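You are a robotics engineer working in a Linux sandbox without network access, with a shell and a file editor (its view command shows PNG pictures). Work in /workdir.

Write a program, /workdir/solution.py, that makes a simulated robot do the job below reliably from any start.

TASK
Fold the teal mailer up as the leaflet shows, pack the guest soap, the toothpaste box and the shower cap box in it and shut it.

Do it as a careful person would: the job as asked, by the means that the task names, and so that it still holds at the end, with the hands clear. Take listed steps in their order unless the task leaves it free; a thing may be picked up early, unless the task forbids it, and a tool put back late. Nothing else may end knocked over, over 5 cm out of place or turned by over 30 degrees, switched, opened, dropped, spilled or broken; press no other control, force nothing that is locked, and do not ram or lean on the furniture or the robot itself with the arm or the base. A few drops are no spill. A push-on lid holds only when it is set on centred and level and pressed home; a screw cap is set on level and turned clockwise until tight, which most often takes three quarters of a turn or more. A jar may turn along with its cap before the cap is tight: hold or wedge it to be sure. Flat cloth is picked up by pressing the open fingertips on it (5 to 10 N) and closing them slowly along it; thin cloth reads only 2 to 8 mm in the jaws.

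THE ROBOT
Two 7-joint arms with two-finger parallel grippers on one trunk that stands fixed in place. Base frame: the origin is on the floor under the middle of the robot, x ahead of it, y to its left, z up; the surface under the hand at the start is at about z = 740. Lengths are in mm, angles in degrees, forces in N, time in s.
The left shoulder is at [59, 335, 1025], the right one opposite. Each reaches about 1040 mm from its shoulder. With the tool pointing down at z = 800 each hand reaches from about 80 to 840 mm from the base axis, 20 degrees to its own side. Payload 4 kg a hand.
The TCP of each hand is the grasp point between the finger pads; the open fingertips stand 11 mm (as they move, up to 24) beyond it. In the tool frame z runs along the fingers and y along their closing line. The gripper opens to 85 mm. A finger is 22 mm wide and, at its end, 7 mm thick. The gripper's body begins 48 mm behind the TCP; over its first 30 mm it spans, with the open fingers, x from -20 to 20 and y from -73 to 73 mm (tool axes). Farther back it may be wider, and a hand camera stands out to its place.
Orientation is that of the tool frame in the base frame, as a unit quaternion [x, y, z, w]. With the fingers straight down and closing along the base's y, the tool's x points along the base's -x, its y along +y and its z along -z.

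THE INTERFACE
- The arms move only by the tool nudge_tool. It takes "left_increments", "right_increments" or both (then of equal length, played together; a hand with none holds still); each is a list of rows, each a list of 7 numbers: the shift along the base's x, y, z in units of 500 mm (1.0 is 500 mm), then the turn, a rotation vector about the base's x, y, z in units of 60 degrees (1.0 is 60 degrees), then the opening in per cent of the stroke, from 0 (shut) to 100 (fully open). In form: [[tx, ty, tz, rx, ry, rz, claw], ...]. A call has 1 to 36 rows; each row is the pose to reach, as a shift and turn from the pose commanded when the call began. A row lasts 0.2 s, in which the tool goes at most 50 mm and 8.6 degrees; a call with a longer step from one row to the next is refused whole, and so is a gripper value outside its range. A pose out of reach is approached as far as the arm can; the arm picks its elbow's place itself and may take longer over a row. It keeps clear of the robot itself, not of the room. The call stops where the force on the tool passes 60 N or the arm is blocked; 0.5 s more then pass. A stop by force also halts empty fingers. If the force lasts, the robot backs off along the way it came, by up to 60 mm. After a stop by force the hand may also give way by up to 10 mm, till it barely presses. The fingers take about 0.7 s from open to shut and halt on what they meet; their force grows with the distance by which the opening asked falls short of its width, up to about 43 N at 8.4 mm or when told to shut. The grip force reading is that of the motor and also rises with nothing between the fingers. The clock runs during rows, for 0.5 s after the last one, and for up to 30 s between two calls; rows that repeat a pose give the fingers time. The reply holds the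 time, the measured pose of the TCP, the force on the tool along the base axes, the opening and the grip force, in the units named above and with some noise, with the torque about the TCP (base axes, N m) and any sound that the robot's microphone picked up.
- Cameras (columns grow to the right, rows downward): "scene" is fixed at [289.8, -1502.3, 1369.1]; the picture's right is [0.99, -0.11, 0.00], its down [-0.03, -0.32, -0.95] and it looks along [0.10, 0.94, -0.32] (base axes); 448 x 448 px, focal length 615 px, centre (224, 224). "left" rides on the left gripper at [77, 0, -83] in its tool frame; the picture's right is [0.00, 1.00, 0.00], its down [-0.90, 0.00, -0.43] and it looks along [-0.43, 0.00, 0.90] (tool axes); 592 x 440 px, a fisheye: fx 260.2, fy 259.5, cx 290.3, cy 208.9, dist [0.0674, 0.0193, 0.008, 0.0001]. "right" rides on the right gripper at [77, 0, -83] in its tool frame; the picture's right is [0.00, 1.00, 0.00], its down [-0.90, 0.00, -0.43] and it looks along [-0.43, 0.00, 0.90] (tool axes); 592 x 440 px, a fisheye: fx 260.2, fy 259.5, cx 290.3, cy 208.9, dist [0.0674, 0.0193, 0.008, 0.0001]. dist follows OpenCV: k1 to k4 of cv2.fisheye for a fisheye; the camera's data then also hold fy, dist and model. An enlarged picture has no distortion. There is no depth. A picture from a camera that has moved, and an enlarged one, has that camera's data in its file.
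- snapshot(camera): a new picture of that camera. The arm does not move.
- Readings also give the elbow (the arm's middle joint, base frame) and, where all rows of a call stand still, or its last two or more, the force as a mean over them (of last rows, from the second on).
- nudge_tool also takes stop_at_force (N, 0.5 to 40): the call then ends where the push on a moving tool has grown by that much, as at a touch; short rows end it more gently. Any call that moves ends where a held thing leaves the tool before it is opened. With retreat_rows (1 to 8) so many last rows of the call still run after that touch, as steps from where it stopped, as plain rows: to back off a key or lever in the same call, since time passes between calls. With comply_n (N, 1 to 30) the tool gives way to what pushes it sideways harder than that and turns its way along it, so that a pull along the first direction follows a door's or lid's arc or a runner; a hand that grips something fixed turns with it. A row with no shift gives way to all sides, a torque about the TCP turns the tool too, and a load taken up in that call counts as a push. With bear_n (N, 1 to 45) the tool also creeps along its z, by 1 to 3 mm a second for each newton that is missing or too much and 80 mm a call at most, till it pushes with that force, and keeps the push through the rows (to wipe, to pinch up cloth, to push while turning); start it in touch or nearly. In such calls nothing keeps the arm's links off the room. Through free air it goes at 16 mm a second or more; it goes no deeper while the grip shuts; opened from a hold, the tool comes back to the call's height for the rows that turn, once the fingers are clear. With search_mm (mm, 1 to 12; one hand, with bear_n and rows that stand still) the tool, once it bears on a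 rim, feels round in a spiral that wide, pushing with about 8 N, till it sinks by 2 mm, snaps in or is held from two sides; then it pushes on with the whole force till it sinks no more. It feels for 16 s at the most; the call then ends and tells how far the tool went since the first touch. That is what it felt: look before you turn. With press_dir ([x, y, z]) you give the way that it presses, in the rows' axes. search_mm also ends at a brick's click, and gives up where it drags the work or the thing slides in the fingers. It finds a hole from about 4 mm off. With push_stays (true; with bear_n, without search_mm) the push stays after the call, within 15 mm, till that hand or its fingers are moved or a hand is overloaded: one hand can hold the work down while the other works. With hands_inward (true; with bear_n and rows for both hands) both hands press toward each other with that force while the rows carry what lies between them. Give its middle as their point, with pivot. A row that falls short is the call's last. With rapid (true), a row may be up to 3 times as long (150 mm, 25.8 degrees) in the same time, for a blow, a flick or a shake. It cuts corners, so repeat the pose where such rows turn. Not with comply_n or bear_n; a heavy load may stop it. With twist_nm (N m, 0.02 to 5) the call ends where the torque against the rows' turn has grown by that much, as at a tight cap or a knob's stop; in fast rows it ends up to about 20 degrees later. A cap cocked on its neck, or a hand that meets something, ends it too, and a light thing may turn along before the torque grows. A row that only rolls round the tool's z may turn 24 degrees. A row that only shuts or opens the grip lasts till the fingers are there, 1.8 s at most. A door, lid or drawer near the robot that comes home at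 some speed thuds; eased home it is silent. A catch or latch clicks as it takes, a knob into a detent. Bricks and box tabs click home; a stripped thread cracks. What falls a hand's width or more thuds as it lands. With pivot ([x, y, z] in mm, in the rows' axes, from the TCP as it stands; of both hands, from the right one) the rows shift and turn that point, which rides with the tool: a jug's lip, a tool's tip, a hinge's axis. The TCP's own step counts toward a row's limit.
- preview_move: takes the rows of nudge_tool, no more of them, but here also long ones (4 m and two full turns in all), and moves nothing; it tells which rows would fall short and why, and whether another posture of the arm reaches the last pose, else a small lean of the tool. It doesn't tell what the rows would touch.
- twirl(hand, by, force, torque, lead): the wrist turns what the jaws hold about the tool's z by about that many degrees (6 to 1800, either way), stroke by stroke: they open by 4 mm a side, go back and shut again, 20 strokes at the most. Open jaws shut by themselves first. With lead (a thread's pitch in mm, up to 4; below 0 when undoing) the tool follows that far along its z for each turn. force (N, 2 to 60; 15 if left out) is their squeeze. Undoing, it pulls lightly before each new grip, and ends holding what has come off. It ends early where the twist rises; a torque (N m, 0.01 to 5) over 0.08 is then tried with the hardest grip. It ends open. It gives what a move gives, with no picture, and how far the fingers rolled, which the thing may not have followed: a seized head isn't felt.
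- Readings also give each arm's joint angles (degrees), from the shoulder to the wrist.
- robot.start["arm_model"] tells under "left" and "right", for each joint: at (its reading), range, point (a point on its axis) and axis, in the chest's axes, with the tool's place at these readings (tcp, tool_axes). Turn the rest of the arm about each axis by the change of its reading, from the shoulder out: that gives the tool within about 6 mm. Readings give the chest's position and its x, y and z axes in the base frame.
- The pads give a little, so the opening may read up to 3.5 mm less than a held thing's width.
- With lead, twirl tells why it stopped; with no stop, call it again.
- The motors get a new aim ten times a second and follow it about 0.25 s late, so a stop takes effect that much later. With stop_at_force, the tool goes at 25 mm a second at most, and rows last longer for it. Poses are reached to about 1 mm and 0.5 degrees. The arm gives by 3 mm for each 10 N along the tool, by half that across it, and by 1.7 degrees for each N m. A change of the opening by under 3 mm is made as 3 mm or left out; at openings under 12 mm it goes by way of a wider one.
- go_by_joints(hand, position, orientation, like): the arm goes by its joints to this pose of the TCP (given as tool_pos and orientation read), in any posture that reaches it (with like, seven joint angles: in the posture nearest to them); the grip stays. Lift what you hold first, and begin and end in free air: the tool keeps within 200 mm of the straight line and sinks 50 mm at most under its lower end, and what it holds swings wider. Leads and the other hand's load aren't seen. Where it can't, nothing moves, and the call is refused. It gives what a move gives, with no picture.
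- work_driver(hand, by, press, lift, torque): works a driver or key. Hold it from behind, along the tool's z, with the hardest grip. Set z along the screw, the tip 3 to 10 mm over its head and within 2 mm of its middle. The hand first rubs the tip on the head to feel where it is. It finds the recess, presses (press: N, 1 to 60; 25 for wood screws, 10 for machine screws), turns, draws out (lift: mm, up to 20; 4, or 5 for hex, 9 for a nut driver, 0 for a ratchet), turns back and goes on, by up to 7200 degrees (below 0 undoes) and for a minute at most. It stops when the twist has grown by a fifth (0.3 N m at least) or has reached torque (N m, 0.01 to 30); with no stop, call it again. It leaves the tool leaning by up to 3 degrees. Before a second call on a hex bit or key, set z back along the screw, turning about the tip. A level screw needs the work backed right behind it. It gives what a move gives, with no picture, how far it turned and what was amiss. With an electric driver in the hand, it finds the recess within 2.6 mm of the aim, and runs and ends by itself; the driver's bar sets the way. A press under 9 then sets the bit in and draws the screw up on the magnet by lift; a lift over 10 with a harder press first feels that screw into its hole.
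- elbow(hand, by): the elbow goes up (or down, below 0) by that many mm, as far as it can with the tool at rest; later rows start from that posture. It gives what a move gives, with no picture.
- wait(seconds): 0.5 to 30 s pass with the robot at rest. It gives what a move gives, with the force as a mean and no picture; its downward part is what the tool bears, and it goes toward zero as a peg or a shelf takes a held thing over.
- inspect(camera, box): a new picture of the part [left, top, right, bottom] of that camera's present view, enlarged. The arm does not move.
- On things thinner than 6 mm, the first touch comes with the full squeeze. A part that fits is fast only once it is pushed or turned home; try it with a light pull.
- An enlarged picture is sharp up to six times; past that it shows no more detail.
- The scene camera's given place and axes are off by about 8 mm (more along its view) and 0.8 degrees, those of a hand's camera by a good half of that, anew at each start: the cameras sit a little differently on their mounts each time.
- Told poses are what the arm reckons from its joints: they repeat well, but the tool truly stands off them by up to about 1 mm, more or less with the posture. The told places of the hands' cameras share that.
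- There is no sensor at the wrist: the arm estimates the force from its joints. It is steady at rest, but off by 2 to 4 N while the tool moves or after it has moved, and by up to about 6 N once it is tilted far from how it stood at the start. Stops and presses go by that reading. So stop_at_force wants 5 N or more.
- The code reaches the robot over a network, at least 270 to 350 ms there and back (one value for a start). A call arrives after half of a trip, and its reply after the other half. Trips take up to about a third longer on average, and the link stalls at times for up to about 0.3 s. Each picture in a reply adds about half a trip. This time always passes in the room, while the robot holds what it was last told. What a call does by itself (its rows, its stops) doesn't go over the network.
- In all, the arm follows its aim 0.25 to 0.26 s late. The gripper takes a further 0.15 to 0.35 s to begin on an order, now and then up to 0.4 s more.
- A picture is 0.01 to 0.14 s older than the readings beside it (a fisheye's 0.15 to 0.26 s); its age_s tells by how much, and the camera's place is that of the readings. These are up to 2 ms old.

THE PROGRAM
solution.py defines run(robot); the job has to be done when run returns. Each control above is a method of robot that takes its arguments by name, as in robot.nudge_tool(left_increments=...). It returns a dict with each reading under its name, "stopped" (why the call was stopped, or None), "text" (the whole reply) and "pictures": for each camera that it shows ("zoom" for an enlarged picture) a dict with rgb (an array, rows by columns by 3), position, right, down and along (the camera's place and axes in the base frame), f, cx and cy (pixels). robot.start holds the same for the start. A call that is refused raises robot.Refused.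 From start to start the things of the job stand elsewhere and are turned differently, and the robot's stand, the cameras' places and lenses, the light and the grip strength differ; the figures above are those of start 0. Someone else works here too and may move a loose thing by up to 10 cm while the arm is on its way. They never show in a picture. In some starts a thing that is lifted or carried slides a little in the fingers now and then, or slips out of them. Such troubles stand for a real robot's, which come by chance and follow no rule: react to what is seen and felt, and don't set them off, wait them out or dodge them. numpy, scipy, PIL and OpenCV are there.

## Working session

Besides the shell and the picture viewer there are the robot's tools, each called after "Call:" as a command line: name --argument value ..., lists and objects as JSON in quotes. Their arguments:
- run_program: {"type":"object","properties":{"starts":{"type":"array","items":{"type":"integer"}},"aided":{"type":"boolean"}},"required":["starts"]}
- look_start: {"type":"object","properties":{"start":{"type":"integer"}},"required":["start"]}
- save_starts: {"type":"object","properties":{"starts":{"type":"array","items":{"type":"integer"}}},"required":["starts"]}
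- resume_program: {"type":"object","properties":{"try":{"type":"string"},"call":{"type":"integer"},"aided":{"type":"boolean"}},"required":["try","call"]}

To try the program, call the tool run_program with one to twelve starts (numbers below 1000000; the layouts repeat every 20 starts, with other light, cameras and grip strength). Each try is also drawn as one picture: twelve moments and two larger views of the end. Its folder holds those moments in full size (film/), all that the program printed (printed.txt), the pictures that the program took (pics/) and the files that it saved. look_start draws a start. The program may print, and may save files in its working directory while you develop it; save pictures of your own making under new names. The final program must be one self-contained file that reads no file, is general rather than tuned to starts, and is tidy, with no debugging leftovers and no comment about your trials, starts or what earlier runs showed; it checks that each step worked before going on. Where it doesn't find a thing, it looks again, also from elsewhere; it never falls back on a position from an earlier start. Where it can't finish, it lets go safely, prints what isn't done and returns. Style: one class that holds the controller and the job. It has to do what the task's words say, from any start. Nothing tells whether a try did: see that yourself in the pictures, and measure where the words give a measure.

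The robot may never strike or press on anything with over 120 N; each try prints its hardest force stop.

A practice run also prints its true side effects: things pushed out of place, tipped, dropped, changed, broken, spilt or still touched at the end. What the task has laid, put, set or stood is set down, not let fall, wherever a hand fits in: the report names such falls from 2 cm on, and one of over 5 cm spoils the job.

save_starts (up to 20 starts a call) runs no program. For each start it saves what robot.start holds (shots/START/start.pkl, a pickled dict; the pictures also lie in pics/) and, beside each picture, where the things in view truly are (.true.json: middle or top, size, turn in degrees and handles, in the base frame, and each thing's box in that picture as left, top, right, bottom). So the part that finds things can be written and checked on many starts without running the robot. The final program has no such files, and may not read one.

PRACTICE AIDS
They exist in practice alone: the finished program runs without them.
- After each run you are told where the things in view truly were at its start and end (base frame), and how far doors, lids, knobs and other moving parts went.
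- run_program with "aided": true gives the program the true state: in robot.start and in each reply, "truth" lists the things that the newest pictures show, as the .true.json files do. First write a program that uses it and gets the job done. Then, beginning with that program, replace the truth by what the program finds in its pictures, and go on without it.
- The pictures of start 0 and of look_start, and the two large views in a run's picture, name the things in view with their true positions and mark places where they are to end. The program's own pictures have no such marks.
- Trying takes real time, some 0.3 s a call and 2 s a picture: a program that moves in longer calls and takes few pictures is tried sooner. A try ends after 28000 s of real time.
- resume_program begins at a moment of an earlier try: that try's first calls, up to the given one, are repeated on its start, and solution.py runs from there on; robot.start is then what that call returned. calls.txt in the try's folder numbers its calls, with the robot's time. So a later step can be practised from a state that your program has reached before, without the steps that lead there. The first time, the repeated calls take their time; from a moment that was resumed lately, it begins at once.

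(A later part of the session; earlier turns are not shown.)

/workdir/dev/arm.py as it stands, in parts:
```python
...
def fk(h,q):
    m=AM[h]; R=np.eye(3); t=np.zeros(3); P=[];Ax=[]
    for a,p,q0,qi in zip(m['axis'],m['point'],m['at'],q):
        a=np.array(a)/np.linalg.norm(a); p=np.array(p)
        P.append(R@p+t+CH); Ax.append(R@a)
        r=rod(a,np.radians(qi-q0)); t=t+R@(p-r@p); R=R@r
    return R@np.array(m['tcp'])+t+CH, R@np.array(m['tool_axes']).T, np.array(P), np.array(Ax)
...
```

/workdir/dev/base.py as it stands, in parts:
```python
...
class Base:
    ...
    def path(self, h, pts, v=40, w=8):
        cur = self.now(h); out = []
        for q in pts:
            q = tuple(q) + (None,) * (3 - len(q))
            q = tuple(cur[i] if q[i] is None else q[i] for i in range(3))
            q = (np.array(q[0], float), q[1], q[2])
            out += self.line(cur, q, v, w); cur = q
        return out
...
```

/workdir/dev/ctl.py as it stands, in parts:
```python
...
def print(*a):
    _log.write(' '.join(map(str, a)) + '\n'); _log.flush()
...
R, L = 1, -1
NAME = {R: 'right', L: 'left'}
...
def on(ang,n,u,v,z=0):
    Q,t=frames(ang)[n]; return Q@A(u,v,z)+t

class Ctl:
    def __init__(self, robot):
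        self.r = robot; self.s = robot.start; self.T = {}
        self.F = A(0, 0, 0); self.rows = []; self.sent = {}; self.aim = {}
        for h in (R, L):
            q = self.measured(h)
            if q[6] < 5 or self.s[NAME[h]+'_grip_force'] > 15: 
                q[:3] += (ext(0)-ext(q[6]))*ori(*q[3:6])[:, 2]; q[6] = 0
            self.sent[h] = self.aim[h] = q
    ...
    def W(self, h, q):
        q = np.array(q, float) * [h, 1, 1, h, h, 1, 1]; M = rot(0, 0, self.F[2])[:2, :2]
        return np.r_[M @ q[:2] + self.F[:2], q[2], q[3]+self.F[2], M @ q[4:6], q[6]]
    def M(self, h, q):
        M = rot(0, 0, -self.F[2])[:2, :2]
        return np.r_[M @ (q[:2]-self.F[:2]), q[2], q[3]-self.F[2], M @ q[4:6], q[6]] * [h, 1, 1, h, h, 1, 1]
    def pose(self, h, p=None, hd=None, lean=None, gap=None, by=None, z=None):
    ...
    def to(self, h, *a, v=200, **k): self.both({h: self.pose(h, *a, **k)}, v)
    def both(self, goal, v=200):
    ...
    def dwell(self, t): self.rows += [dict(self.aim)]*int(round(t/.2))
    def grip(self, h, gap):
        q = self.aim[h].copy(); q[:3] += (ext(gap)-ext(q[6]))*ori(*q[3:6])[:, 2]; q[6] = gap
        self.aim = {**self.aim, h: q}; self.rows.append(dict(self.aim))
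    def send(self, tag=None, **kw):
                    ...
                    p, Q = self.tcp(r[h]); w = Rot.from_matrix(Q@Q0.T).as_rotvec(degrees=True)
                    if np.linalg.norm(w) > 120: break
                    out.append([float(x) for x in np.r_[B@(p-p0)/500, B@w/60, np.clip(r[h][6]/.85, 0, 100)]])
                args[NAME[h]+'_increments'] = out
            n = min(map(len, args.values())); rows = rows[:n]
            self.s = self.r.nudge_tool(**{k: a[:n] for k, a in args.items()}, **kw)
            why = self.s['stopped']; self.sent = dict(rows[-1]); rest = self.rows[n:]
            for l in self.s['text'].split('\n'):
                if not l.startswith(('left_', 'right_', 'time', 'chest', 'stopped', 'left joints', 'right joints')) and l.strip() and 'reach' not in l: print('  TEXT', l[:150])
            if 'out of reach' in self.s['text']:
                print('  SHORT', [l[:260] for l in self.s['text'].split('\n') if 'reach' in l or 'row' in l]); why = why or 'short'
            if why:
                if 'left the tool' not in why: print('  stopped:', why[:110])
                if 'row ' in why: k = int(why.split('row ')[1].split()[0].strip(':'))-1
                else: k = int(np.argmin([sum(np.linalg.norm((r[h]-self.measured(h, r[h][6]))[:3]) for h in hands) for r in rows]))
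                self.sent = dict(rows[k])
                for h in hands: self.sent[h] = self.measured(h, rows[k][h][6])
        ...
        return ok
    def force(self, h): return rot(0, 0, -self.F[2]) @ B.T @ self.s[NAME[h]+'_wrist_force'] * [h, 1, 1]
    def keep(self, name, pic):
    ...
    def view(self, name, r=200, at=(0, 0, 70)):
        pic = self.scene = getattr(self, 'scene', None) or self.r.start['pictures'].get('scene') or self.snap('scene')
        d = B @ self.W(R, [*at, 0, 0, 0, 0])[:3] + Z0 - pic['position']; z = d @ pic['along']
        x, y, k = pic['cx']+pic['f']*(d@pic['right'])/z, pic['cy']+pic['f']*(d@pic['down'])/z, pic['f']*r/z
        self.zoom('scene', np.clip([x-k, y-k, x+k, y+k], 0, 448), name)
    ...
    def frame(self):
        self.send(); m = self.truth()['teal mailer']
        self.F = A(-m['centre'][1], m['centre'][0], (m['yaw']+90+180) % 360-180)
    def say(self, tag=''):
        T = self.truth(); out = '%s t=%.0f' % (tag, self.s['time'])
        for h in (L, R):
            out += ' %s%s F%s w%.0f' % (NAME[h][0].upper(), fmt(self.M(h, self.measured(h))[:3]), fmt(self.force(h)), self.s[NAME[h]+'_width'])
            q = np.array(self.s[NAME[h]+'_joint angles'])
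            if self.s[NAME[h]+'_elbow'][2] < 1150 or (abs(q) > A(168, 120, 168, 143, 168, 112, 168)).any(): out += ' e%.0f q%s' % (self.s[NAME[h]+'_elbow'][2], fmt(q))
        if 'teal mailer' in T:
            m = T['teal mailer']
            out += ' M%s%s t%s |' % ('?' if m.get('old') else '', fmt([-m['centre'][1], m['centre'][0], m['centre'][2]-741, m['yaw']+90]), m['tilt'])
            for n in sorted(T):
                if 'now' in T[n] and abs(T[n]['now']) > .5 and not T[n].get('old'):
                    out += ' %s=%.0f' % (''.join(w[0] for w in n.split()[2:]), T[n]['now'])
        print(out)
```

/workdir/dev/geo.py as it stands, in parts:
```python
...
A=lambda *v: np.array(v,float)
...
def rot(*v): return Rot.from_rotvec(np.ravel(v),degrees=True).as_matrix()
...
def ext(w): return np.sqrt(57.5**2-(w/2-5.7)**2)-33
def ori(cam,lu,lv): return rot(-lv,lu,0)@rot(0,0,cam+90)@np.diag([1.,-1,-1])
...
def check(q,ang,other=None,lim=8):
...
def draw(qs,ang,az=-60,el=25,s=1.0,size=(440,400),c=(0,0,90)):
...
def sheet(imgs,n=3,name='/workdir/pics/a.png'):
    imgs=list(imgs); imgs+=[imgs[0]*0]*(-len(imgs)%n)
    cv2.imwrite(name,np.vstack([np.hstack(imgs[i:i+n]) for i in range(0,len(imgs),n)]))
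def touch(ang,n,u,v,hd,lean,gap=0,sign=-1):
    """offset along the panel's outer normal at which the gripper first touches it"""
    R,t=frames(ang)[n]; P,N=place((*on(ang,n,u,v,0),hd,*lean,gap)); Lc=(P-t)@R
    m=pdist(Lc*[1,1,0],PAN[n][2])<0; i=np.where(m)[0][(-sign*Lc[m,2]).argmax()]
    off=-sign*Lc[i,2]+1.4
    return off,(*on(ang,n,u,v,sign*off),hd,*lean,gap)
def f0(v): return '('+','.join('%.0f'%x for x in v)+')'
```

View /workdir/pics/a.png

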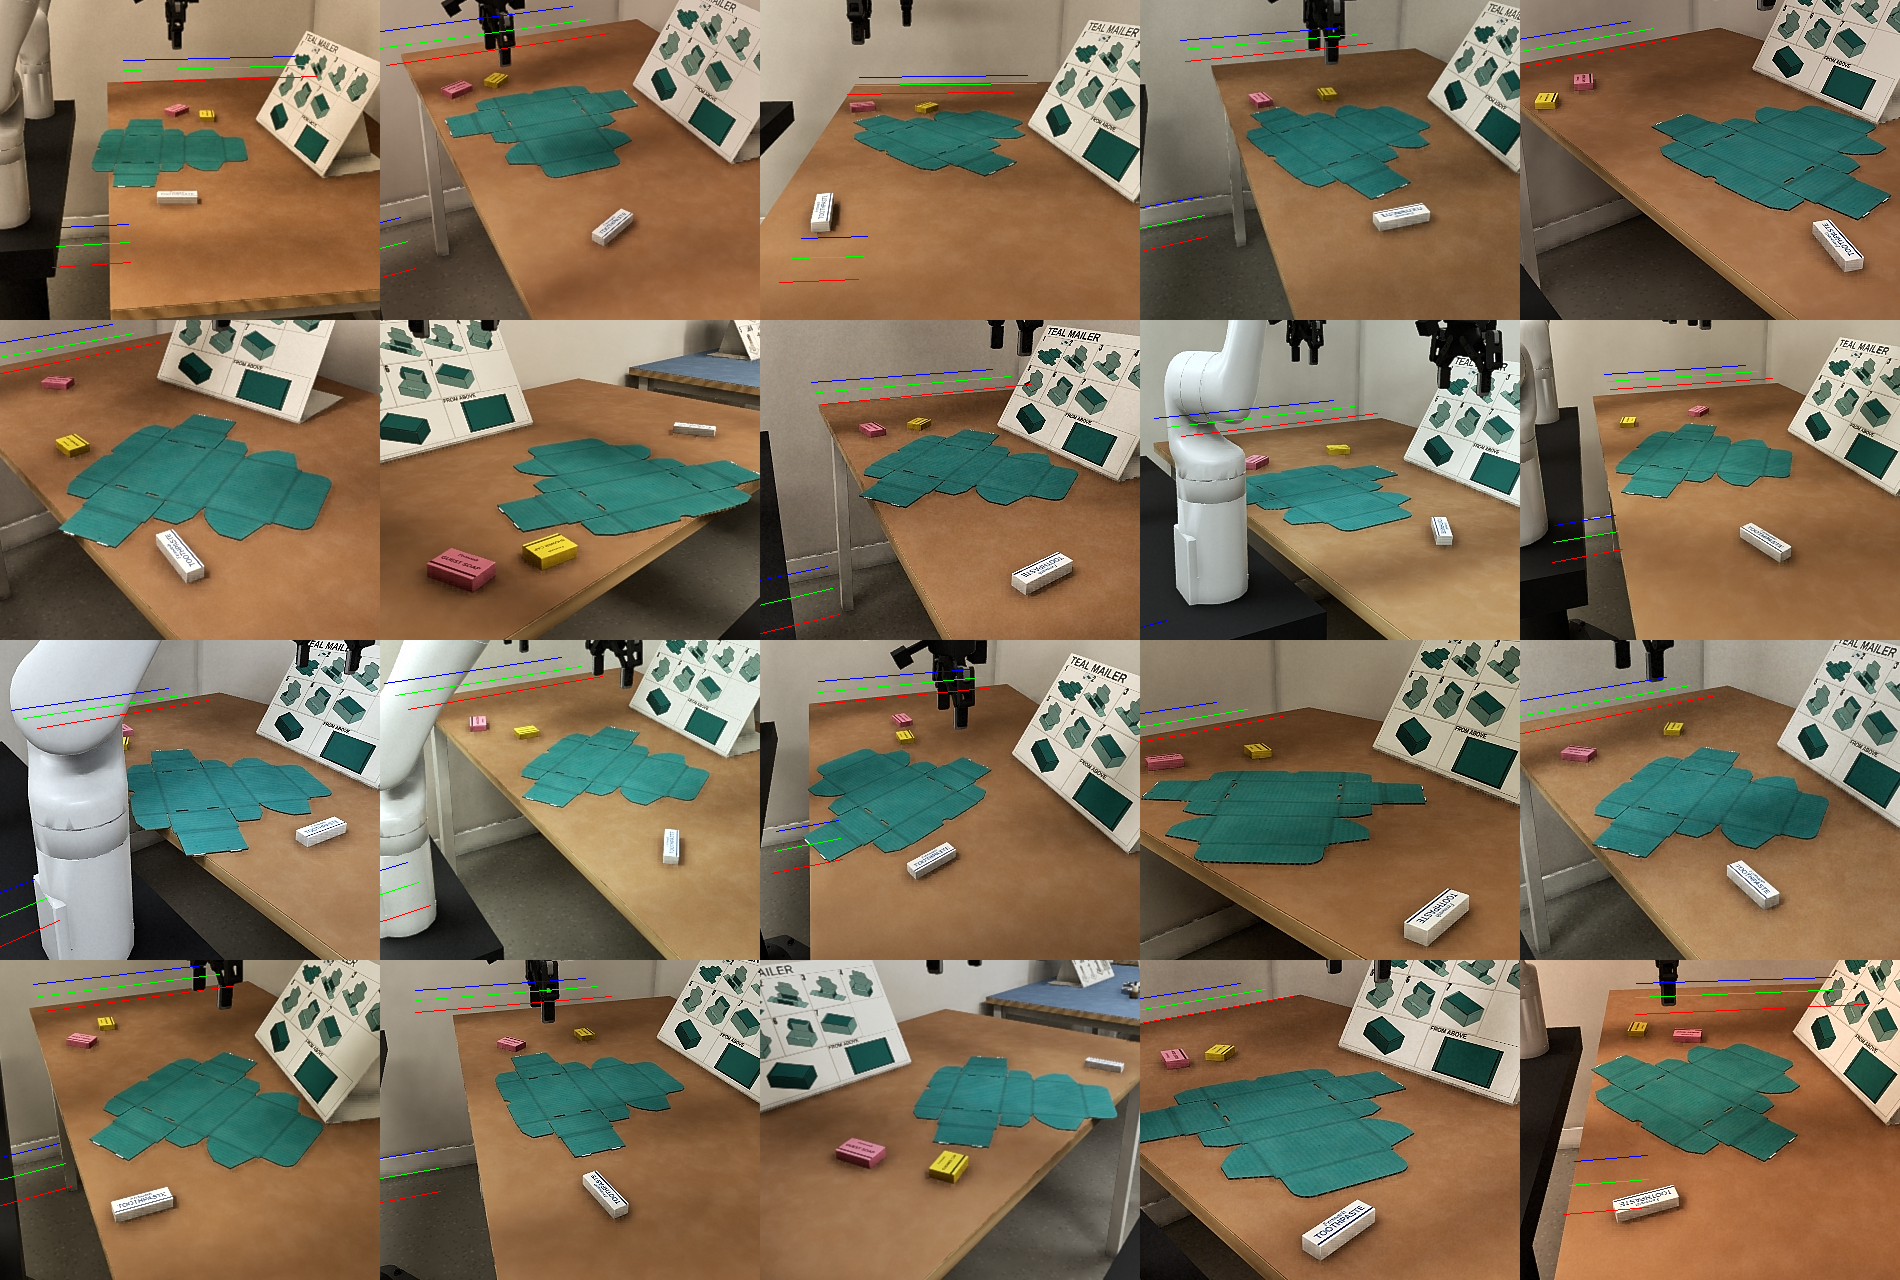

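```bash
cd /workdir; cat > dev/up.py <<'EOF'
import sys; sys.path.insert(0,'/workdir/dev')
from arm import *
from geo import ori,rot,ext,A
B=rot(0,0,-90)
def up(tip,hd,lean,gap=0,F=(0,460)):
    "elbow-up joint angles of the right arm, no limits; heading continued from 40"
    h='right'; q=np.array(AM[h]['at'],float); p0,R0,_,_=fk(h,q)
    for s in list(np.linspace(0,1,12))+[1]*12:
        Q=ori(180+(hd-180)*s,lean[0]*s,lean[1]*s); R=B@Q
        p=p0+(B@(A(*tip)+[F[0],F[1],0]-ext(gap)*Q[:,2])+[0,0,740]-p0)*s
        for k in range(3):
            p1,R1,P,Ax=fk(h,q); e=np.r_[(p-p1)/300,Rot.from_matrix(R@R1.T).as_rotvec()]
            J=np.r_[np.cross(Ax,p1-P).T/300,Ax.T]; Ji=J.T@np.linalg.inv(J@J.T+1e-4*np.eye(6))
            g=np.zeros(7); g[:3]=np.cross(Ax[:3],P[3]-P[:3])[:,2]/400*.5
            q=q+np.degrees(Ji@e+(np.eye(7)-Ji@J)@g)
    return q,P
if __name__=='__main__':
    np.set_printoptions(suppress=True,precision=0)
    for F in ((0,440),(50,440),(-50,440)):
      print(F)
      for tip,lean in [((133,92,22),(48,8)),((131,54,26),(48,0)),((120,34,28),(45,-10)),((86,24,30),(22,-18)),((130,-85,32),(5,0)),((226,-25,31),(52,0)),((226,-25,31),(50,-20)),((230,0,75),(45,-10)),((136,0,109),(33,-10)),((110,0,100),(28,-10)),((110,0,100),(28,-25)),((95,0,30),(0,-10))]:
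        q,P=up(tip,150,lean,0,F); print(tip,lean,q,'max hd %.0f'%(150+168-q[6]),'elbow',P[3],'wrist',P[5])
EOF
python3 dev/up.py; grep -h "R(.* e1[01]" runs/02[1-4]*/log.txt | cut -c1-150 | head
```

```text
(0, 440)
(133, 92, 22) (48, 8) [ -5.  57.   1.  92. -56.  63. 197.] max hd 121 elbow [ 412. -366. 1252.] wrist [ 573. -380.  982.]
(131, 54, 26) (48, 0) [ -6.  52.   1. 109. -68.  54. 216.] max hd 102 elbow [ 388. -370. 1285.] wrist [ 494. -379.  989.]
(120, 34, 28) (45, -10) [ -4.  47.  -0. 123. -89.  45. 239.] max hd 79 elbow [ 369. -359. 1309.] wrist [ 422. -355.  999.]
(86, 24, 30) (22, -18) [  7.  38. -19. 129.  13. -10. 116.] max hd 202 elbow [ 314. -304. 1359.] wrist [ 363. -209. 1063.]
(130, -85, 32) (5, 0) [ 27.  30.  -4. 125.  -6.  22. 125.] max hd 193 elbow [ 251. -241. 1389.] wrist [ 355. -159. 1104.]
(226, -25, 31) (52, 0) [-23.  52.   1. 118. -60.  58. 229.] max hd 89 elbow [ 361. -467. 1285.] wrist [ 415. -489.  976.]
(226, -25, 31) (50, -20) [-29.  53.   1. 135. -88.  54. 271.] max hd 47 elbow [ 350. -498. 1280.] wrist [ 315. -476.  968.]
(230, 0, 75) (45, -10) [-22.  40.   0. 125. -67.  51. 232.] max hd 86 elbow [ 306. -437. 1349.] wrist [ 388. -465. 1046.]
(136, 0, 109) (33, -10) [ -4.  26.  -8. 127. -66.  32. 206.] max hd 112 elbow [ 244. -350. 1403.] wrist [ 385. -317. 1124.]
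(110, 0, 100) (28, -10) [  0.  26. -14. 126. -58.  22. 191.] max hd 127 elbow [ 245. -337. 1403.] wrist [ 384. -266. 1130.]
(110, 0, 100) (28, -25) [ -8.  28. -30. 140.  19. -18. 115.] max hd 203 elbow [ 253. -363. 1398.] wrist [ 305. -262. 1105.]
(95, 0, 30) (0, -10) [ 36.  35.   0. 115.  15.  23. 101.] max hd 217 elbow [ 257. -193. 1370.] wrist [ 382.  -95. 1099.]
(50, 440)
(133, 92, 22) (48, 8) [-10.  58.   1.  90. -52.  66. 198.] max hd 120 elbow [ 409. -399. 1249.] wrist [ 573. -430.  982.]
(131, 54, 26) (48, 0) [-12.  52.   1. 107. -62.  56. 216.] max hd 102 elbow [ 384. -406. 1283.] wrist [ 494. -429.  989.]
(120, 34, 28) (45, -10) [-11.  48.   1. 122. -81.  47. 238.] max hd 80 elbow [ 364. -397. 1308.] wrist [ 422. -405.  999.]
(86, 24, 30) (22, -18) [ -5.  38. -25. 131.  14. -10. 124.] max hd 194 elbow [ 317. -361. 1357.] wrist [ 363. -259. 1063.]
(130, -85, 32) (5, 0) [ 18.  29.  -5. 129.  -6.  20. 133.] max hd 185 elbow [ 253. -274. 1395.] wrist [ 355. -209. 1104.]
(226, -25, 31) (52, 0) [-30.  52.   1. 113. -52.  61. 226.] max hd 92 elbow [ 347. -501. 1281.] wrist [ 415. -539.  976.]
(226, -25, 31) (50, -20) [-37.  52.   1. 130. -76.  54. 265.] max hd 53 elbow [ 323. -535. 1282.] wrist [ 315. -526.  968.]
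(230, 0, 75) (45, -10) [-29.  41.   1. 121. -59.  54. 230.] max hd 88 elbow [ 297. -469. 1344.] wrist [ 388. -515. 1046.]
(136, 0, 109) (33, -10) [-11.  26.  -6. 127. -61.  36. 209.] max hd 109 elbow [ 240. -372. 1403.] wrist [ 385. -367. 1124.]
(110, 0, 100) (28, -10) [ -6.  25. -10. 127. -57.  27. 198.] max hd 120 elbow [ 238. -354. 1405.] wrist [ 384. -316. 1130.]
(110, 0, 100) (28, -25) [-28.  31. -43. 141.  17. -15. 128.] max hd 190 elbow [ 246. -438. 1386.] wrist [ 305. -312. 1105.]
(95, 0, 30) (0, -10) [ 30.  33.  -0. 120.  16.  19. 106.] max hd 212 elbow [ 261. -222. 1378.] wrist [ 382. -145. 1099.]
(-50, 440)
(133, 92, 22) (48, 8) [  1.  57.   1.  92. -60.  60. 196.] max hd 122 elbow [ 414. -332. 1253.] wrist [ 573. -330.  982.]
(131, 54, 26) (48, 0) [  1.  52.   1. 109. -74.  51. 215.] max hd 103 elbow [ 390. -332. 1286.] wrist [ 494. -329.  989.]
(120, 34, 28) (45, -10) [-31.  65. -53. 122. -36.  -1. 191.] max hd 127 elbow [ 378. -534. 1210.] wrist [ 422. -305.  999.]
(86, 24, 30) (22, -18) [ 18.  38. -15. 125.  11.  -9. 111.] max hd 207 elbow [ 306. -254. 1358.] wrist [ 364. -159. 1063.]
(130, -85, 32) (5, 0) [ 34.  32.  -3. 120.  -6.  25. 118.] max hd 200 elbow [ 247. -209. 1382.] wrist [ 355. -109. 1104.]
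(226, -25, 31) (52, 0) [-16.  51.   1. 121. -68.  55. 231.] max hd 87 elbow [ 374. -428. 1288.] wrist [ 415. -439.  976.]
(226, -25, 31) (50, -20) [-59.  73. -53. 137.  17.  -8. 165.] max hd 153 elbow [ 263. -677. 1150.] wrist [ 315. -426.  968.]
(230, 0, 75) (45, -10) [-15.  39.   0. 128. -75.  48. 234.] max hd 84 elbow [ 315. -403. 1352.] wrist [ 388. -415. 1046.]
(136, 0, 109) (33, -10) [  2.  27. -11. 126. -70.  27. 202.] max hd 116 elbow [ 250. -330. 1401.] wrist [ 385. -267. 1124.]
(110, 0, 100) (28, -10) [  5.  28. -19. 123. -53.  17. 179.] max hd 139 elbow [ 256. -320. 1397.] wrist [ 384. -216. 1130.]
(110, 0, 100) (28, -25) [ 10.  27. -20. 137.  16. -19. 108.] max hd 210 elbow [ 248. -303. 1400.] wrist [ 305. -212. 1105.]
(95, 0, 30) (0, -10) [ 42.  37.   1. 109.  14.  27.  97.] max hd 221 elbow [ 254. -164. 1360.] wrist [ 382.  -45. 1099.]
gripped t=93 L(55,-54,34) F(-0,-2,-0) w3 R(191,21,89) F(-0,-1,-0) w0 e1133 q(-52,76,-75,99,28,52,160) M(7,477,1,-2) t0 | bw=66 fw=90 lbe=-1 lfe=-9 rbe
pressed t=94 L(55,-54,33) F(1,-3,4) w3 R(191,21,90) F(-0,-1,-0) w0 e1133 q(-52,76,-75,99,28,52,160) M(8,477,1,-2) t0 | bw=66 fw=90 lbe=-1 lfe=-9 rbe=-
behind t=96 L(56,-54,33) F(0,-3,6) w3 R(133,91,18) F(-0,-0,-0) w0 e1060 q(-40,86,-73,85,35,52,158) M(8,477,1,-2) t0 | bw=66 fw=90 lbe=-1 lfe=-9 rbe=-1
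be t=98 L(56,-54,33) F(-0,-2,4) w3 R(130,74,20) F(1,1,-1) w0 e1066 q(-40,85,-73,89,35,49,156) M(8,477,1,-2) t0 | bw=68 fw=90 lbe=-1 lfe=-9 rbe=5
be t=100 L(55,-55,33) F(1,-3,3) w3 R(131,55,24) F(-1,2,-1) w0 e1091 q(-45,82,-71,102,41,36,153) M(9,475,2,-3) t1 | fw=92 lbe=-1 lfe=-9 rbe=18 rfe=-9
lifted t=130 L(56,-54,60) F(-1,-1,-2) w3 R(226,-24,31) F(0,-1,-1) w60 e1104 q(-63,80,-66,112,29,36,173) M(8,475,14,-2) t14 | bw=62 fw=76 lbe=-1 lfe=-9
under t=132 L(56,-54,60) F(-0,-1,-2) w3 R(198,-25,31) F(-0,-1,-1) w60 e1086 q(-60,82,-69,114,37,34,163) M(8,475,14,-2) t14 | bw=62 fw=76 lbe=-1 lfe=-9
lowered t=134 L(55,-54,33) F(-1,-0,5) w3 R(198,-25,31) F(0,-1,-1) w60 e1086 q(-60,82,-69,114,37,34,163) M(8,477,1,-2) t0 | bw=63 fw=90 lbe=-1 lfe=-9 r
```

```bash
cd /workdir
python3 - <<'EOF'
import re
s=open('dev/ctl.py').read()
s=s.replace("self.F = A(0, 0, 0); self.rows","self.F = A(0, 0, 0); self.flip = 1; self.rows")
s=s.replace("""        q = np.array(q, float) * [h, 1, 1, h, h, 1, 1]; M = rot(0, 0, self.F[2])[:2, :2]
        return np.r_[M @ q[:2] + self.F[:2], q[2], q[3]+self.F[2], M @ q[4:6], q[6]]
    def M(self, h, q):
""","""        s = h*self.flip; q = np.array(q, float) * [s, 1, 1, s, s, 1, 1]; M = rot(0, 0, self.F[2])[:2, :2]
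        return np.r_[M @ q[:2] + self.F[:2], q[2], (q[3]+self.F[2]-15*h+180) % 360-180+15*h, M @ q[4:6], q[6]]
    def M(self, h, q):
        h = h*self.flip
""")
s=s.replace("_wrist_force'] * [h, 1, 1]","_wrist_force'] * [h*self.flip, 1, 1]")
s=s.replace("'right joints'))","'right joints', 'hardest'))")
s=s.replace("(abs(q) > A(168, 120, 168, 143, 168, 112, 168)).any()","(abs(q) > A(160, 120, 160, 140, 160, 112, 160)).any() or q[5] < 12 or abs(self.s[NAME[h]+'_elbow'][1]) > 520")
open('dev/ctl.py','w').write(s)
EOF
cat > /tmp/g.py <<'EOF'
import sys; sys.path.insert(0,'/workdir/dev')
from geo import *
box=dict(front=90,back=90,fe=90,be=90,out=90,top=90); box['in']=90
def mir(q): return np.array(q)*[-1,1,1,-1,-1,1,1]
G=(62,54.5,126,-90,62,0,3); ims=[]
for f in (0,60,110,125,135): print('lidgrip',f,check(G,dict(box,flap=f)))
print('open',check((62,54.5,126,-90,62,0,40),dict(box,flap=75)))
for f in (0,20,45,70,90,110,125):
    ln=np.interp(f,[0,60,125],[12,0,-25])
    off,q=touch(dict(box,flap=f),'flap',0,268,180,(10,ln)); print('flap',f,round(off,1),f0(q),check(q,dict(box,flap=f),mir(G)))
ims.append(draw([q,mir(G)],dict(box,flap=f),c=(0,0,130)))
def fing(p,hd,lean,gap,s):
    Q=ori(hd,*lean); y=Q[:,1]*np.sign(Q[1,1]); return (*(A(*p)-s*gap/2*y),hd,*lean,gap)
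for w,p,g in [(0,(128,76,112),40),(20,(128,55,112),40),(45,(124,34,112),60),(70,(108,18,112),70),(90,(93,14,112),70),(115,(76,16,112),70),(140,(60,26,112),50),(160,(52,39,112),18),(168,(52,45,112),11)]:
    q=fing(p,-90,(58,0),g,-1); a=dict(box,flap=75,wingR=w); print('wing',w,f0(q),check(q,a,mir(G)))
    if w in(45,140): ims.append(draw([q,mir(G)],a,c=(0,0,130)))
H=(95,0,66,-90,35,0,60)
def straddle(l,f,sl=45,sf=42):
    a=dict(box,lid=l,flap=f); r=on(a,'lid',0,223.4-sl,-1.4); p=on(a,'flap',0,223.4+sf,-1.4); d=r-p
    return (*((r+p)/2+[20,0,0]),-90,0,-np.degrees(np.arctan2(d[2],d[1])),np.linalg.norm(d))
for l,f in [(30,70),(45,70),(45,90),(45,110),(55,110),(62,109),(65,108)]:
    q=straddle(l,f); a=dict(box,lid=l,flap=f,wing=95); print('close',l,f,f0(q),check(q,a,mir(H)),'|',check(H,a),f0(on(a,'flap',0,283)))
    if (l,f) in((45,70),(62,109)): ims.append(draw([q,mir(H)],a,az=-15,el=10,c=(0,0,130)))
for l,ln in [(0,0),(0,10),(10,10),(20,10),(30,10),(45,10)]:
    a=dict(box,lid=l,flap=70,wing=95); q=fing(on(a,'lid',20,178.4,-1.4),-90,(0,ln),85,1); print('push',l,f0(q),check(q,a,mir(H)))
    if l==10: ims.append(draw([q,mir(H)],a,az=-15,el=10,c=(0,0,130)))
sheet(ims)
EOF
python3 /tmp/g.py
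```

```text
lidgrip 0 lid:pad- 0.1@(86,204)  wingR:palm -0.3@(135,201)x1
lidgrip 60 lid:pad- 0.1@(86,204)  wingR:palm -0.3@(135,201)x1
lidgrip 110 lid:pad- 0.1@(86,204)  wingR:palm -0.3@(135,201)x1
lidgrip 125 lid:pad- 0.1@(86,204)  flap:fol+ 4.8@(85,256)  wingR:palm -0.3@(135,201)x1
lidgrip 135 lid:pad- 0.1@(86,204)  flap:fol+ 0.2@(83,257)  wingR:palm -0.3@(135,201)x1
open wingR:palm -0.3@(134,200)x1
flap 0 11.3 (0,66,215,180,10,12,0) flap:pad- -0.0@(6,274)x1
flap 20 9.8 (0,48,216,180,10,8,0) flap:pad- 0.0@(6,273)
flap 45 7.6 (0,28,207,180,10,3,0) flap:pad- -0.0@(6,275)x1
flap 70 5.0 (0,14,190,180,10,-4,0) flap:pad- 0.0@(6,277)
flap 90 3.5 (0,10,174,180,10,-12,0) flap:pad- -0.0@(5,275)x1
flap 110 2.4 (0,12,157,180,10,-19,0) flap:pad- -0.0@(6,262)x1
flap 125 3.4 (0,16,148,180,10,-25,0) flap:pad- 0.0@(6,262)
wing 0 (128,96,112,-90,58,0,40) wingR:fol+ 2.0@(143,184)
wing 20 (128,75,112,-90,58,0,40) wingR:fol+ 1.9@(142,179)
wing 45 (124,64,112,-90,58,0,60) wingR:pad+ 3.5@(129,174)
wing 70 (108,53,112,-90,58,0,70) wingR:pad+ 0.1@(132,174)
wing 90 (93,49,112,-90,58,0,70) wingR:pad+ 0.6@(133,174)
wing 115 (76,51,112,-90,58,0,70) wingR:pad+ 1.2@(128,174)
wing 140 (60,51,112,-90,58,0,50) wingR:pad+ 0.5@(129,174)
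wing 160 (52,48,112,-90,58,0,18) lid:pad- 1.1@(78,194)  wingR:pad+ -0.2@(129,174)x3
wing 168 (52,50,112,-90,58,0,11) lid:pad- 0.1@(78,194)  wingR:pad+ -0.2@(127,174)x7
close 30 70 (20,-7,134,-90,0,26,73) lid:pad- 0.0@(14,178)  flap:pad+ 0.0@(13,265) | lid:fol- 7.3@(93,134)  feR:pad+ 3.7@(114,-117)  beR:pad- 3.7@(114,117)  outR:pad+ -1.3@(161,-30)x30  topR:pad+ -1.3@(162,-30)x40  inR:pad+ 2.5@(166,-36)  wingR:pad- 0.5@(99,134) (0,-57,146)
close 45 70 (20,-23,116,-90,0,11,73) lid:pad- 0.0@(14,178)  flap:pad+ 0.0@(13,265) | lid:pad- 3.9@(90,141)  feR:pad+ 3.7@(114,-117)  beR:pad- 3.7@(114,117)  outR:pad+ -1.3@(161,-30)x30  topR:pad+ -1.3@(162,-30)x40  inR:pad+ 2.5@(166,-36)  wingR:pad- 0.1@(95,137) (0,-74,114)
close 45 90 (20,-19,110,-90,0,2,64) lid:pad- 0.2@(14,178)  flap:pad+ 0.2@(14,266) | lid:pad- 3.9@(90,141)  feR:pad+ 3.7@(114,-117)  beR:pad- 3.7@(114,117)  outR:pad+ -1.3@(161,-30)x30  topR:pad+ -1.3@(162,-30)x40  inR:pad+ 2.5@(166,-36)  wingR:pad- 0.1@(95,137) (0,-62,97)
close 45 110 (20,-13,105,-90,0,-7,52) lid:pad- -0.1@(14,178)x8  flap:pad+ -0.1@(14,265)x8 | lid:pad- 3.9@(90,141)  feR:pad+ 3.7@(114,-117)  beR:pad- 3.7@(114,117)  outR:pad+ -1.3@(161,-30)x30  topR:pad+ -1.3@(162,-30)x40  inR:pad+ 2.5@(166,-36)  wingR:pad- 0.1@(95,137) (0,-45,85)
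close 55 110 (20,-19,93,-90,0,-17,52) lid:pad- -0.1@(14,178)x8  flap:pad+ -0.1@(14,265)x8 | lid:pad- 1.6@(89,140)  feR:pad+ 3.7@(114,-117)  beR:pad- 3.7@(114,117)  outR:pad+ -1.3@(161,-30)x30  topR:pad+ -1.3@(162,-30)x40  inR:pad+ 2.5@(166,-36)  wingR:pad- -0.2@(91,138)x8 (0,-48,68)
close 62 109 (20,-23,84,-90,0,-24,53) front:pad+ 6.8@(14,-124)  lid:pad- 0.1@(14,178)  flap:pad+ 0.1@(14,265) | lid:pad- 0.9@(88,138)  feR:pad+ 3.7@(114,-117)  beR:pad- 3.7@(114,117)  outR:pad+ -1.3@(161,-30)x30  topR:pad+ -1.3@(162,-30)x40  inR:pad+ 2.5@(166,-36)  wingR:pad- -0.5@(89,138)x15 (0,-48,55)
close 65 108 (20,-24,80,-90,0,-26,53) front:pad+ 1.5@(14,-118)  lid:pad- -0.2@(14,179)x8  flap:pad+ -0.2@(14,265)x8 | lid:pad- 0.8@(88,138)  feR:pad+ 3.7@(114,-117)  beR:pad- 3.7@(114,117)  outR:pad+ -1.3@(161,-30)x30  topR:pad+ -1.3@(162,-30)x40  inR:pad+ 2.5@(166,-36)  wingR:pad- -0.5@(88,138)x14 (0,-49,50)
push 0 (20,13,125,-90,0,0,85) lid:spr- -1.1@(6,222)x456  flap:spr- -1.3@(5,224)x38
push 0 (20,14,133,-90,0,10,85) lid:pad- 0.0@(14,178)  flap:spr- 5.3@(7,220)
push 10 (20,3,132,-90,0,10,85) lid:pad- 0.0@(14,178)  flap:spr+ 6.4@(7,289)
push 20 (20,-7,129,-90,0,10,85) lid:pad- -0.0@(13,178)x7  flap:pad+ 2.4@(11,285)
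push 30 (20,-17,125,-90,0,10,85) lid:pad- -0.0@(14,178)x7  flap:pad+ -1.3@(10,282)x54
push 45 (20,-29,116,-90,0,10,85) lid:pad- 0.0@(14,178)  flap:pad+ 5.5@(13,276)
```

View /workdir/pics/a.png

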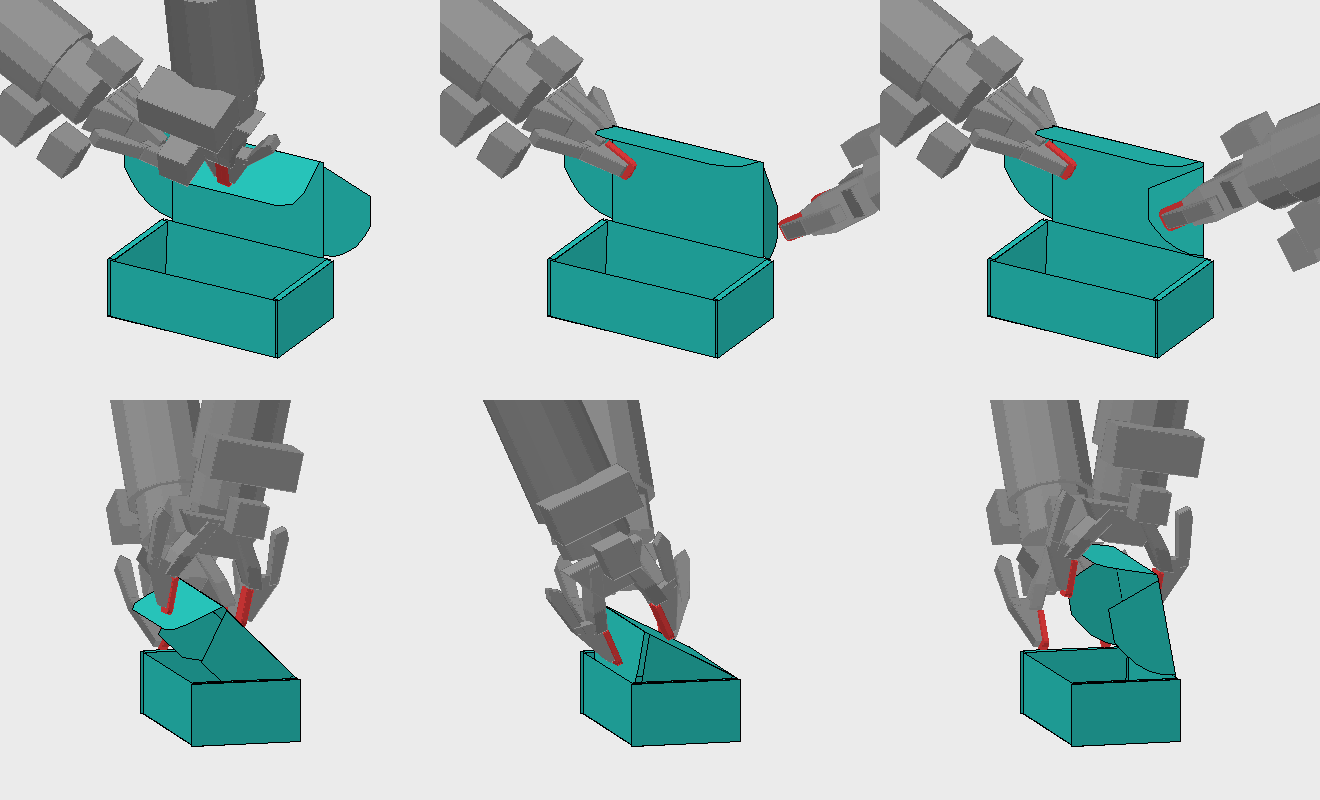

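```bash
cd /workdir; cat > dev/s7.py <<'EOF'
def pad(p, hd, lean, gap, way):
    "pose that puts the tip of the pad on the side `way` at p"
    y = ori(hd, *lean)[:, 1]
    return dict(p=A(*p) - np.sign(y @ A(*way))*gap/2*y, hd=hd, lean=lean, gap=gap)
FRONT, BACK, IN, OUT = (0, -1, 0), (0, 1, 0), (-1, 0, 0), (1, 0, 0)
def turn(b):
    b.both({R: A(330, 430, 260, 0, 20, 0, 0), L: b.pose(L, (60, -20, 120), hd=180, lean=(0, -5), gap=70)})
    b.to(L, (0, -15, 120), lean=(0, 0)); b.to(L, z=12); b.dwell(.2); b.to(L, z=-4, v=40)
    F = b.F.copy(); goal = A(0, 480, 180)
    for i in range(1, 31): b.F = F+(goal-F)*i/30; b.to(L, (0, -15, -4), hd=180)
    b.dwell(.4); b.to(L, z=130); b.send('turned'); b.frame(); b.flip = -1
def flap(b):
    b.to(L, (170, 0, 200), hd=-90, lean=(40, 0), gap=50); b.to(L, (165, 54.5, 192), lean=(58, 0)); b.to(L, (68, 54.5, 131)); b.grip(L, 0); b.dwell(.6); b.send('lid')
    b.to(R, (60, 75, 260), hd=180, lean=(15, 5), gap=0); b.to(R, (10, 75, 250)); b.to(R, (10, 72, 216))
    for p, ln in [((10, 48, 216), 4), ((10, 28, 207), 2), ((10, 14, 190), -4), ((10, 10, 174), -12), ((10, 12, 157), -19), ((10, 16, 148), -25), ((10, 21, 142), -27)]:
        b.to(R, p, lean=(15, ln), v=100); b.send('flap')
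    b.dwell(3); b.view('v_1flap')
    b.to(R, (10, 0, 175), v=100); b.to(R, (10, -25, 215), lean=(15, -10)); b.send('rel')
def wing(b, h):
    b.to(h, (190, 0, 200), hd=-90, lean=(50, 0), gap=40); b.to(h, (190, 98, 150), lean=(58, 0))
    for p, g in [((128, 78, 112), 40), ((128, 55, 112), 40), ((124, 34, 112), 60), ((108, 18, 112), 70), ((93, 14, 112), 70), ((76, 16, 112), 70), ((60, 26, 112), 50), ((52, 39, 112), 18), ((52, 45, 112), 11)]:
        b.to(h, **pad(p, -90, (58, 0), g, FRONT), v=100); b.send('wing')
    b.dwell(3); b.view('v_2wing%d' % h)
    for p, g in [((60, 26, 112), 50), ((76, 5, 112), 70), ((80, -12, 112), 80), ((160, -12, 160), 80)]:
        b.to(h, **pad(p, -90, (58, 0), g, FRONT), v=100)
    b.send('rel')
def run(robot):
    b = Ctl(robot); b.frame(); b.say()
    turn(b); flap(b); wing(b, R)
    b.to(R, (140, -60, 150), lean=(30, 0)); b.to(R, (70, -58, 100), lean=(15, 0), gap=50); b.to(R, (55, -54.5, 36)); b.grip(R, 0); b.dwell(.6); b.to(R, by=(0, 0, -2)); b.send('front')
    b.grip(L, 50); b.dwell(.4); b.to(L, (165, 54.5, 192)); b.frame()
    wing(b, L); b.view('v_3')
EOF
cat dev/ctl.py dev/s7.py > solution.py
```

```text
(no output)
```

Call:
resume_program --try "026_start16" --call 134 --aided true

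```text
start 16: the program did not end by itself; ended at 16021 s after 14999 calls; force stops 0; side effects: guest box lid is still touched; guest box right dust is still touched; picture: runs/027_start16/film.png
truly, at the start (base frame, mm): teal mailer middle [564.0, -80.0, 741.0], turned -85.0 degrees; guest soap middle [512.0, 222.0, 749.0], turned 129.0 degrees; teal mailer inside top [568.0, -79.0, 743.0], turned -85.0 degrees; toothpaste box middle [547.0, -421.0, 749.0], turned 103.0 degrees; shower cap box middle [728.0, 238.0, 748.0], turned 96.0 degrees; teal mailer right front ear middle [489.0, -205.0, 741.0], turned to -0.0 degrees (shut 90.0, open 0.0); teal mailer right outer wall middle [574.0, -209.0, 741.0], turned to -0.0 degrees (shut 90.0, open 0.0); teal mailer right wall top middle [577.0, -244.0, 741.0], turned to 0.0 degrees (shut 90.0, open 0.0); teal mailer front wall middle [478.0, -86.0, 741.0], turned to 0.0 degrees (shut 90.0, open 0.0); teal mailer right inner wall middle [580.0, -278.0, 741.0], turned to 0.0 degrees (shut 90.0, open 0.0); teal mailer right back ear middle [658.0, -191.0, 741.0], turned to 0.0 degrees (shut 90.0, open 0.0); teal mailer left inner wall middle [548.0, 119.0, 741.0], turned to 0.0 degrees (shut 90.0, open 0.0); teal mailer back wall middle [650.0, -73.0, 741.0], turned to -0.0 degrees (shut 90.0, open 0.0); teal mailer left wall top middle [551.0, 85.0, 741.0], turned to 0.0 degrees (shut 90.0, open 0.0); teal mailer left outer wall middle [554.0, 50.0, 741.0], turned to -0.0 degrees (shut 90.0, open 0.0); teal mailer left front ear middle [470.0, 32.0, 741.0], turned to -0.0 degrees (shut 90.0, open 0.0)
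truly, at the end (base frame, mm): teal mailer middle [499.0, 7.0, 741.0], turned 46.0 degrees; guest soap middle [529.0, 251.0, 749.0], turned 159.0 degrees; teal mailer inside top [496.0, 9.0, 743.0], turned 46.0 degrees; toothpaste box middle [547.0, -421.0, 749.0], turned 103.0 degrees; shower cap box middle [728.0, 238.0, 748.0], turned 96.0 degrees; teal mailer right lid wing middle [537.0, 124.0, 858.0], turned to -0.0 degrees (shut 90.0, open 0.0); teal mailer lid middle [460.0, 44.0, 857.0], turned to 0.1 degrees (shut 90.0, open 0.0); teal mailer right wall top middle [565.0, 75.0, 805.0], turned to 82.5 degrees (shut 90.0, open 0.0); teal mailer tuck flap middle [480.0, 26.0, 918.0], turned to 73.7 degrees (shut 90.0, open 0.0); teal mailer right inner wall middle [563.0, 73.0, 774.0], turned to 96.7 degrees (shut 90.0, open 0.0); teal mailer right outer wall middle [568.0, 78.0, 773.0], turned to 89.6 degrees (shut 90.0, open 0.0); teal mailer left lid wing middle [384.0, -35.0, 858.0], turned to -0.0 degrees (shut 90.0, open 0.0); teal mailer back wall middle [460.0, 44.0, 773.0], turned to 90.0 degrees (shut 90.0, open 0.0); teal mailer right front ear middle [587.0, 54.0, 772.0], turned to 89.5 degrees (shut 90.0, open 0.0); teal mailer left wall top middle [433.0, -62.0, 805.0], turned to 87.1 degrees (shut 90.0, open 0.0); teal mailer front wall middle [539.0, -31.0, 773.0], turned to 90.0 degrees (shut 90.0, open 0.0)
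truly, parts that move: teal mailer right front ear turns from 90 (shut) to 0 (open) degrees: -0 at the start, -0 to 89.7 on the way, 89.5 at the end; teal mailer right outer wall turns from 90 (shut) to 0 (open) degrees: -0 at the start, -0 to 90.1 on the way, 89.6 at the end; teal mailer right wall top turns from 90 (shut) to 0 (open) degrees: 0 at the start, 0 to 87.3 on the way, 82.5 at the end; teal mailer front wall turns from 90 (shut) to 0 (open) degrees: 0 at the start, 0 to 90.2 on the way, 90 at the end; teal mailer right inner wall turns from 90 (shut) to 0 (open) degrees: 0 at the start, 0 to 96.7 on the way, 96.7 at the end; teal mailer right back ear turns from 90 (shut) to 0 (open) degrees: 0 at the start, 0 to 0 on the way, 0 at the end; teal mailer left inner wall turns from 90 (shut) to 0 (open) degrees: 0 at the start, 0 to 109.5 on the way, 91.5 at the end; teal mailer back wall turns from 90 (shut) to 0 (open) degrees: -0 at the start, -0 to 90.9 on the way, 90 at the end
```

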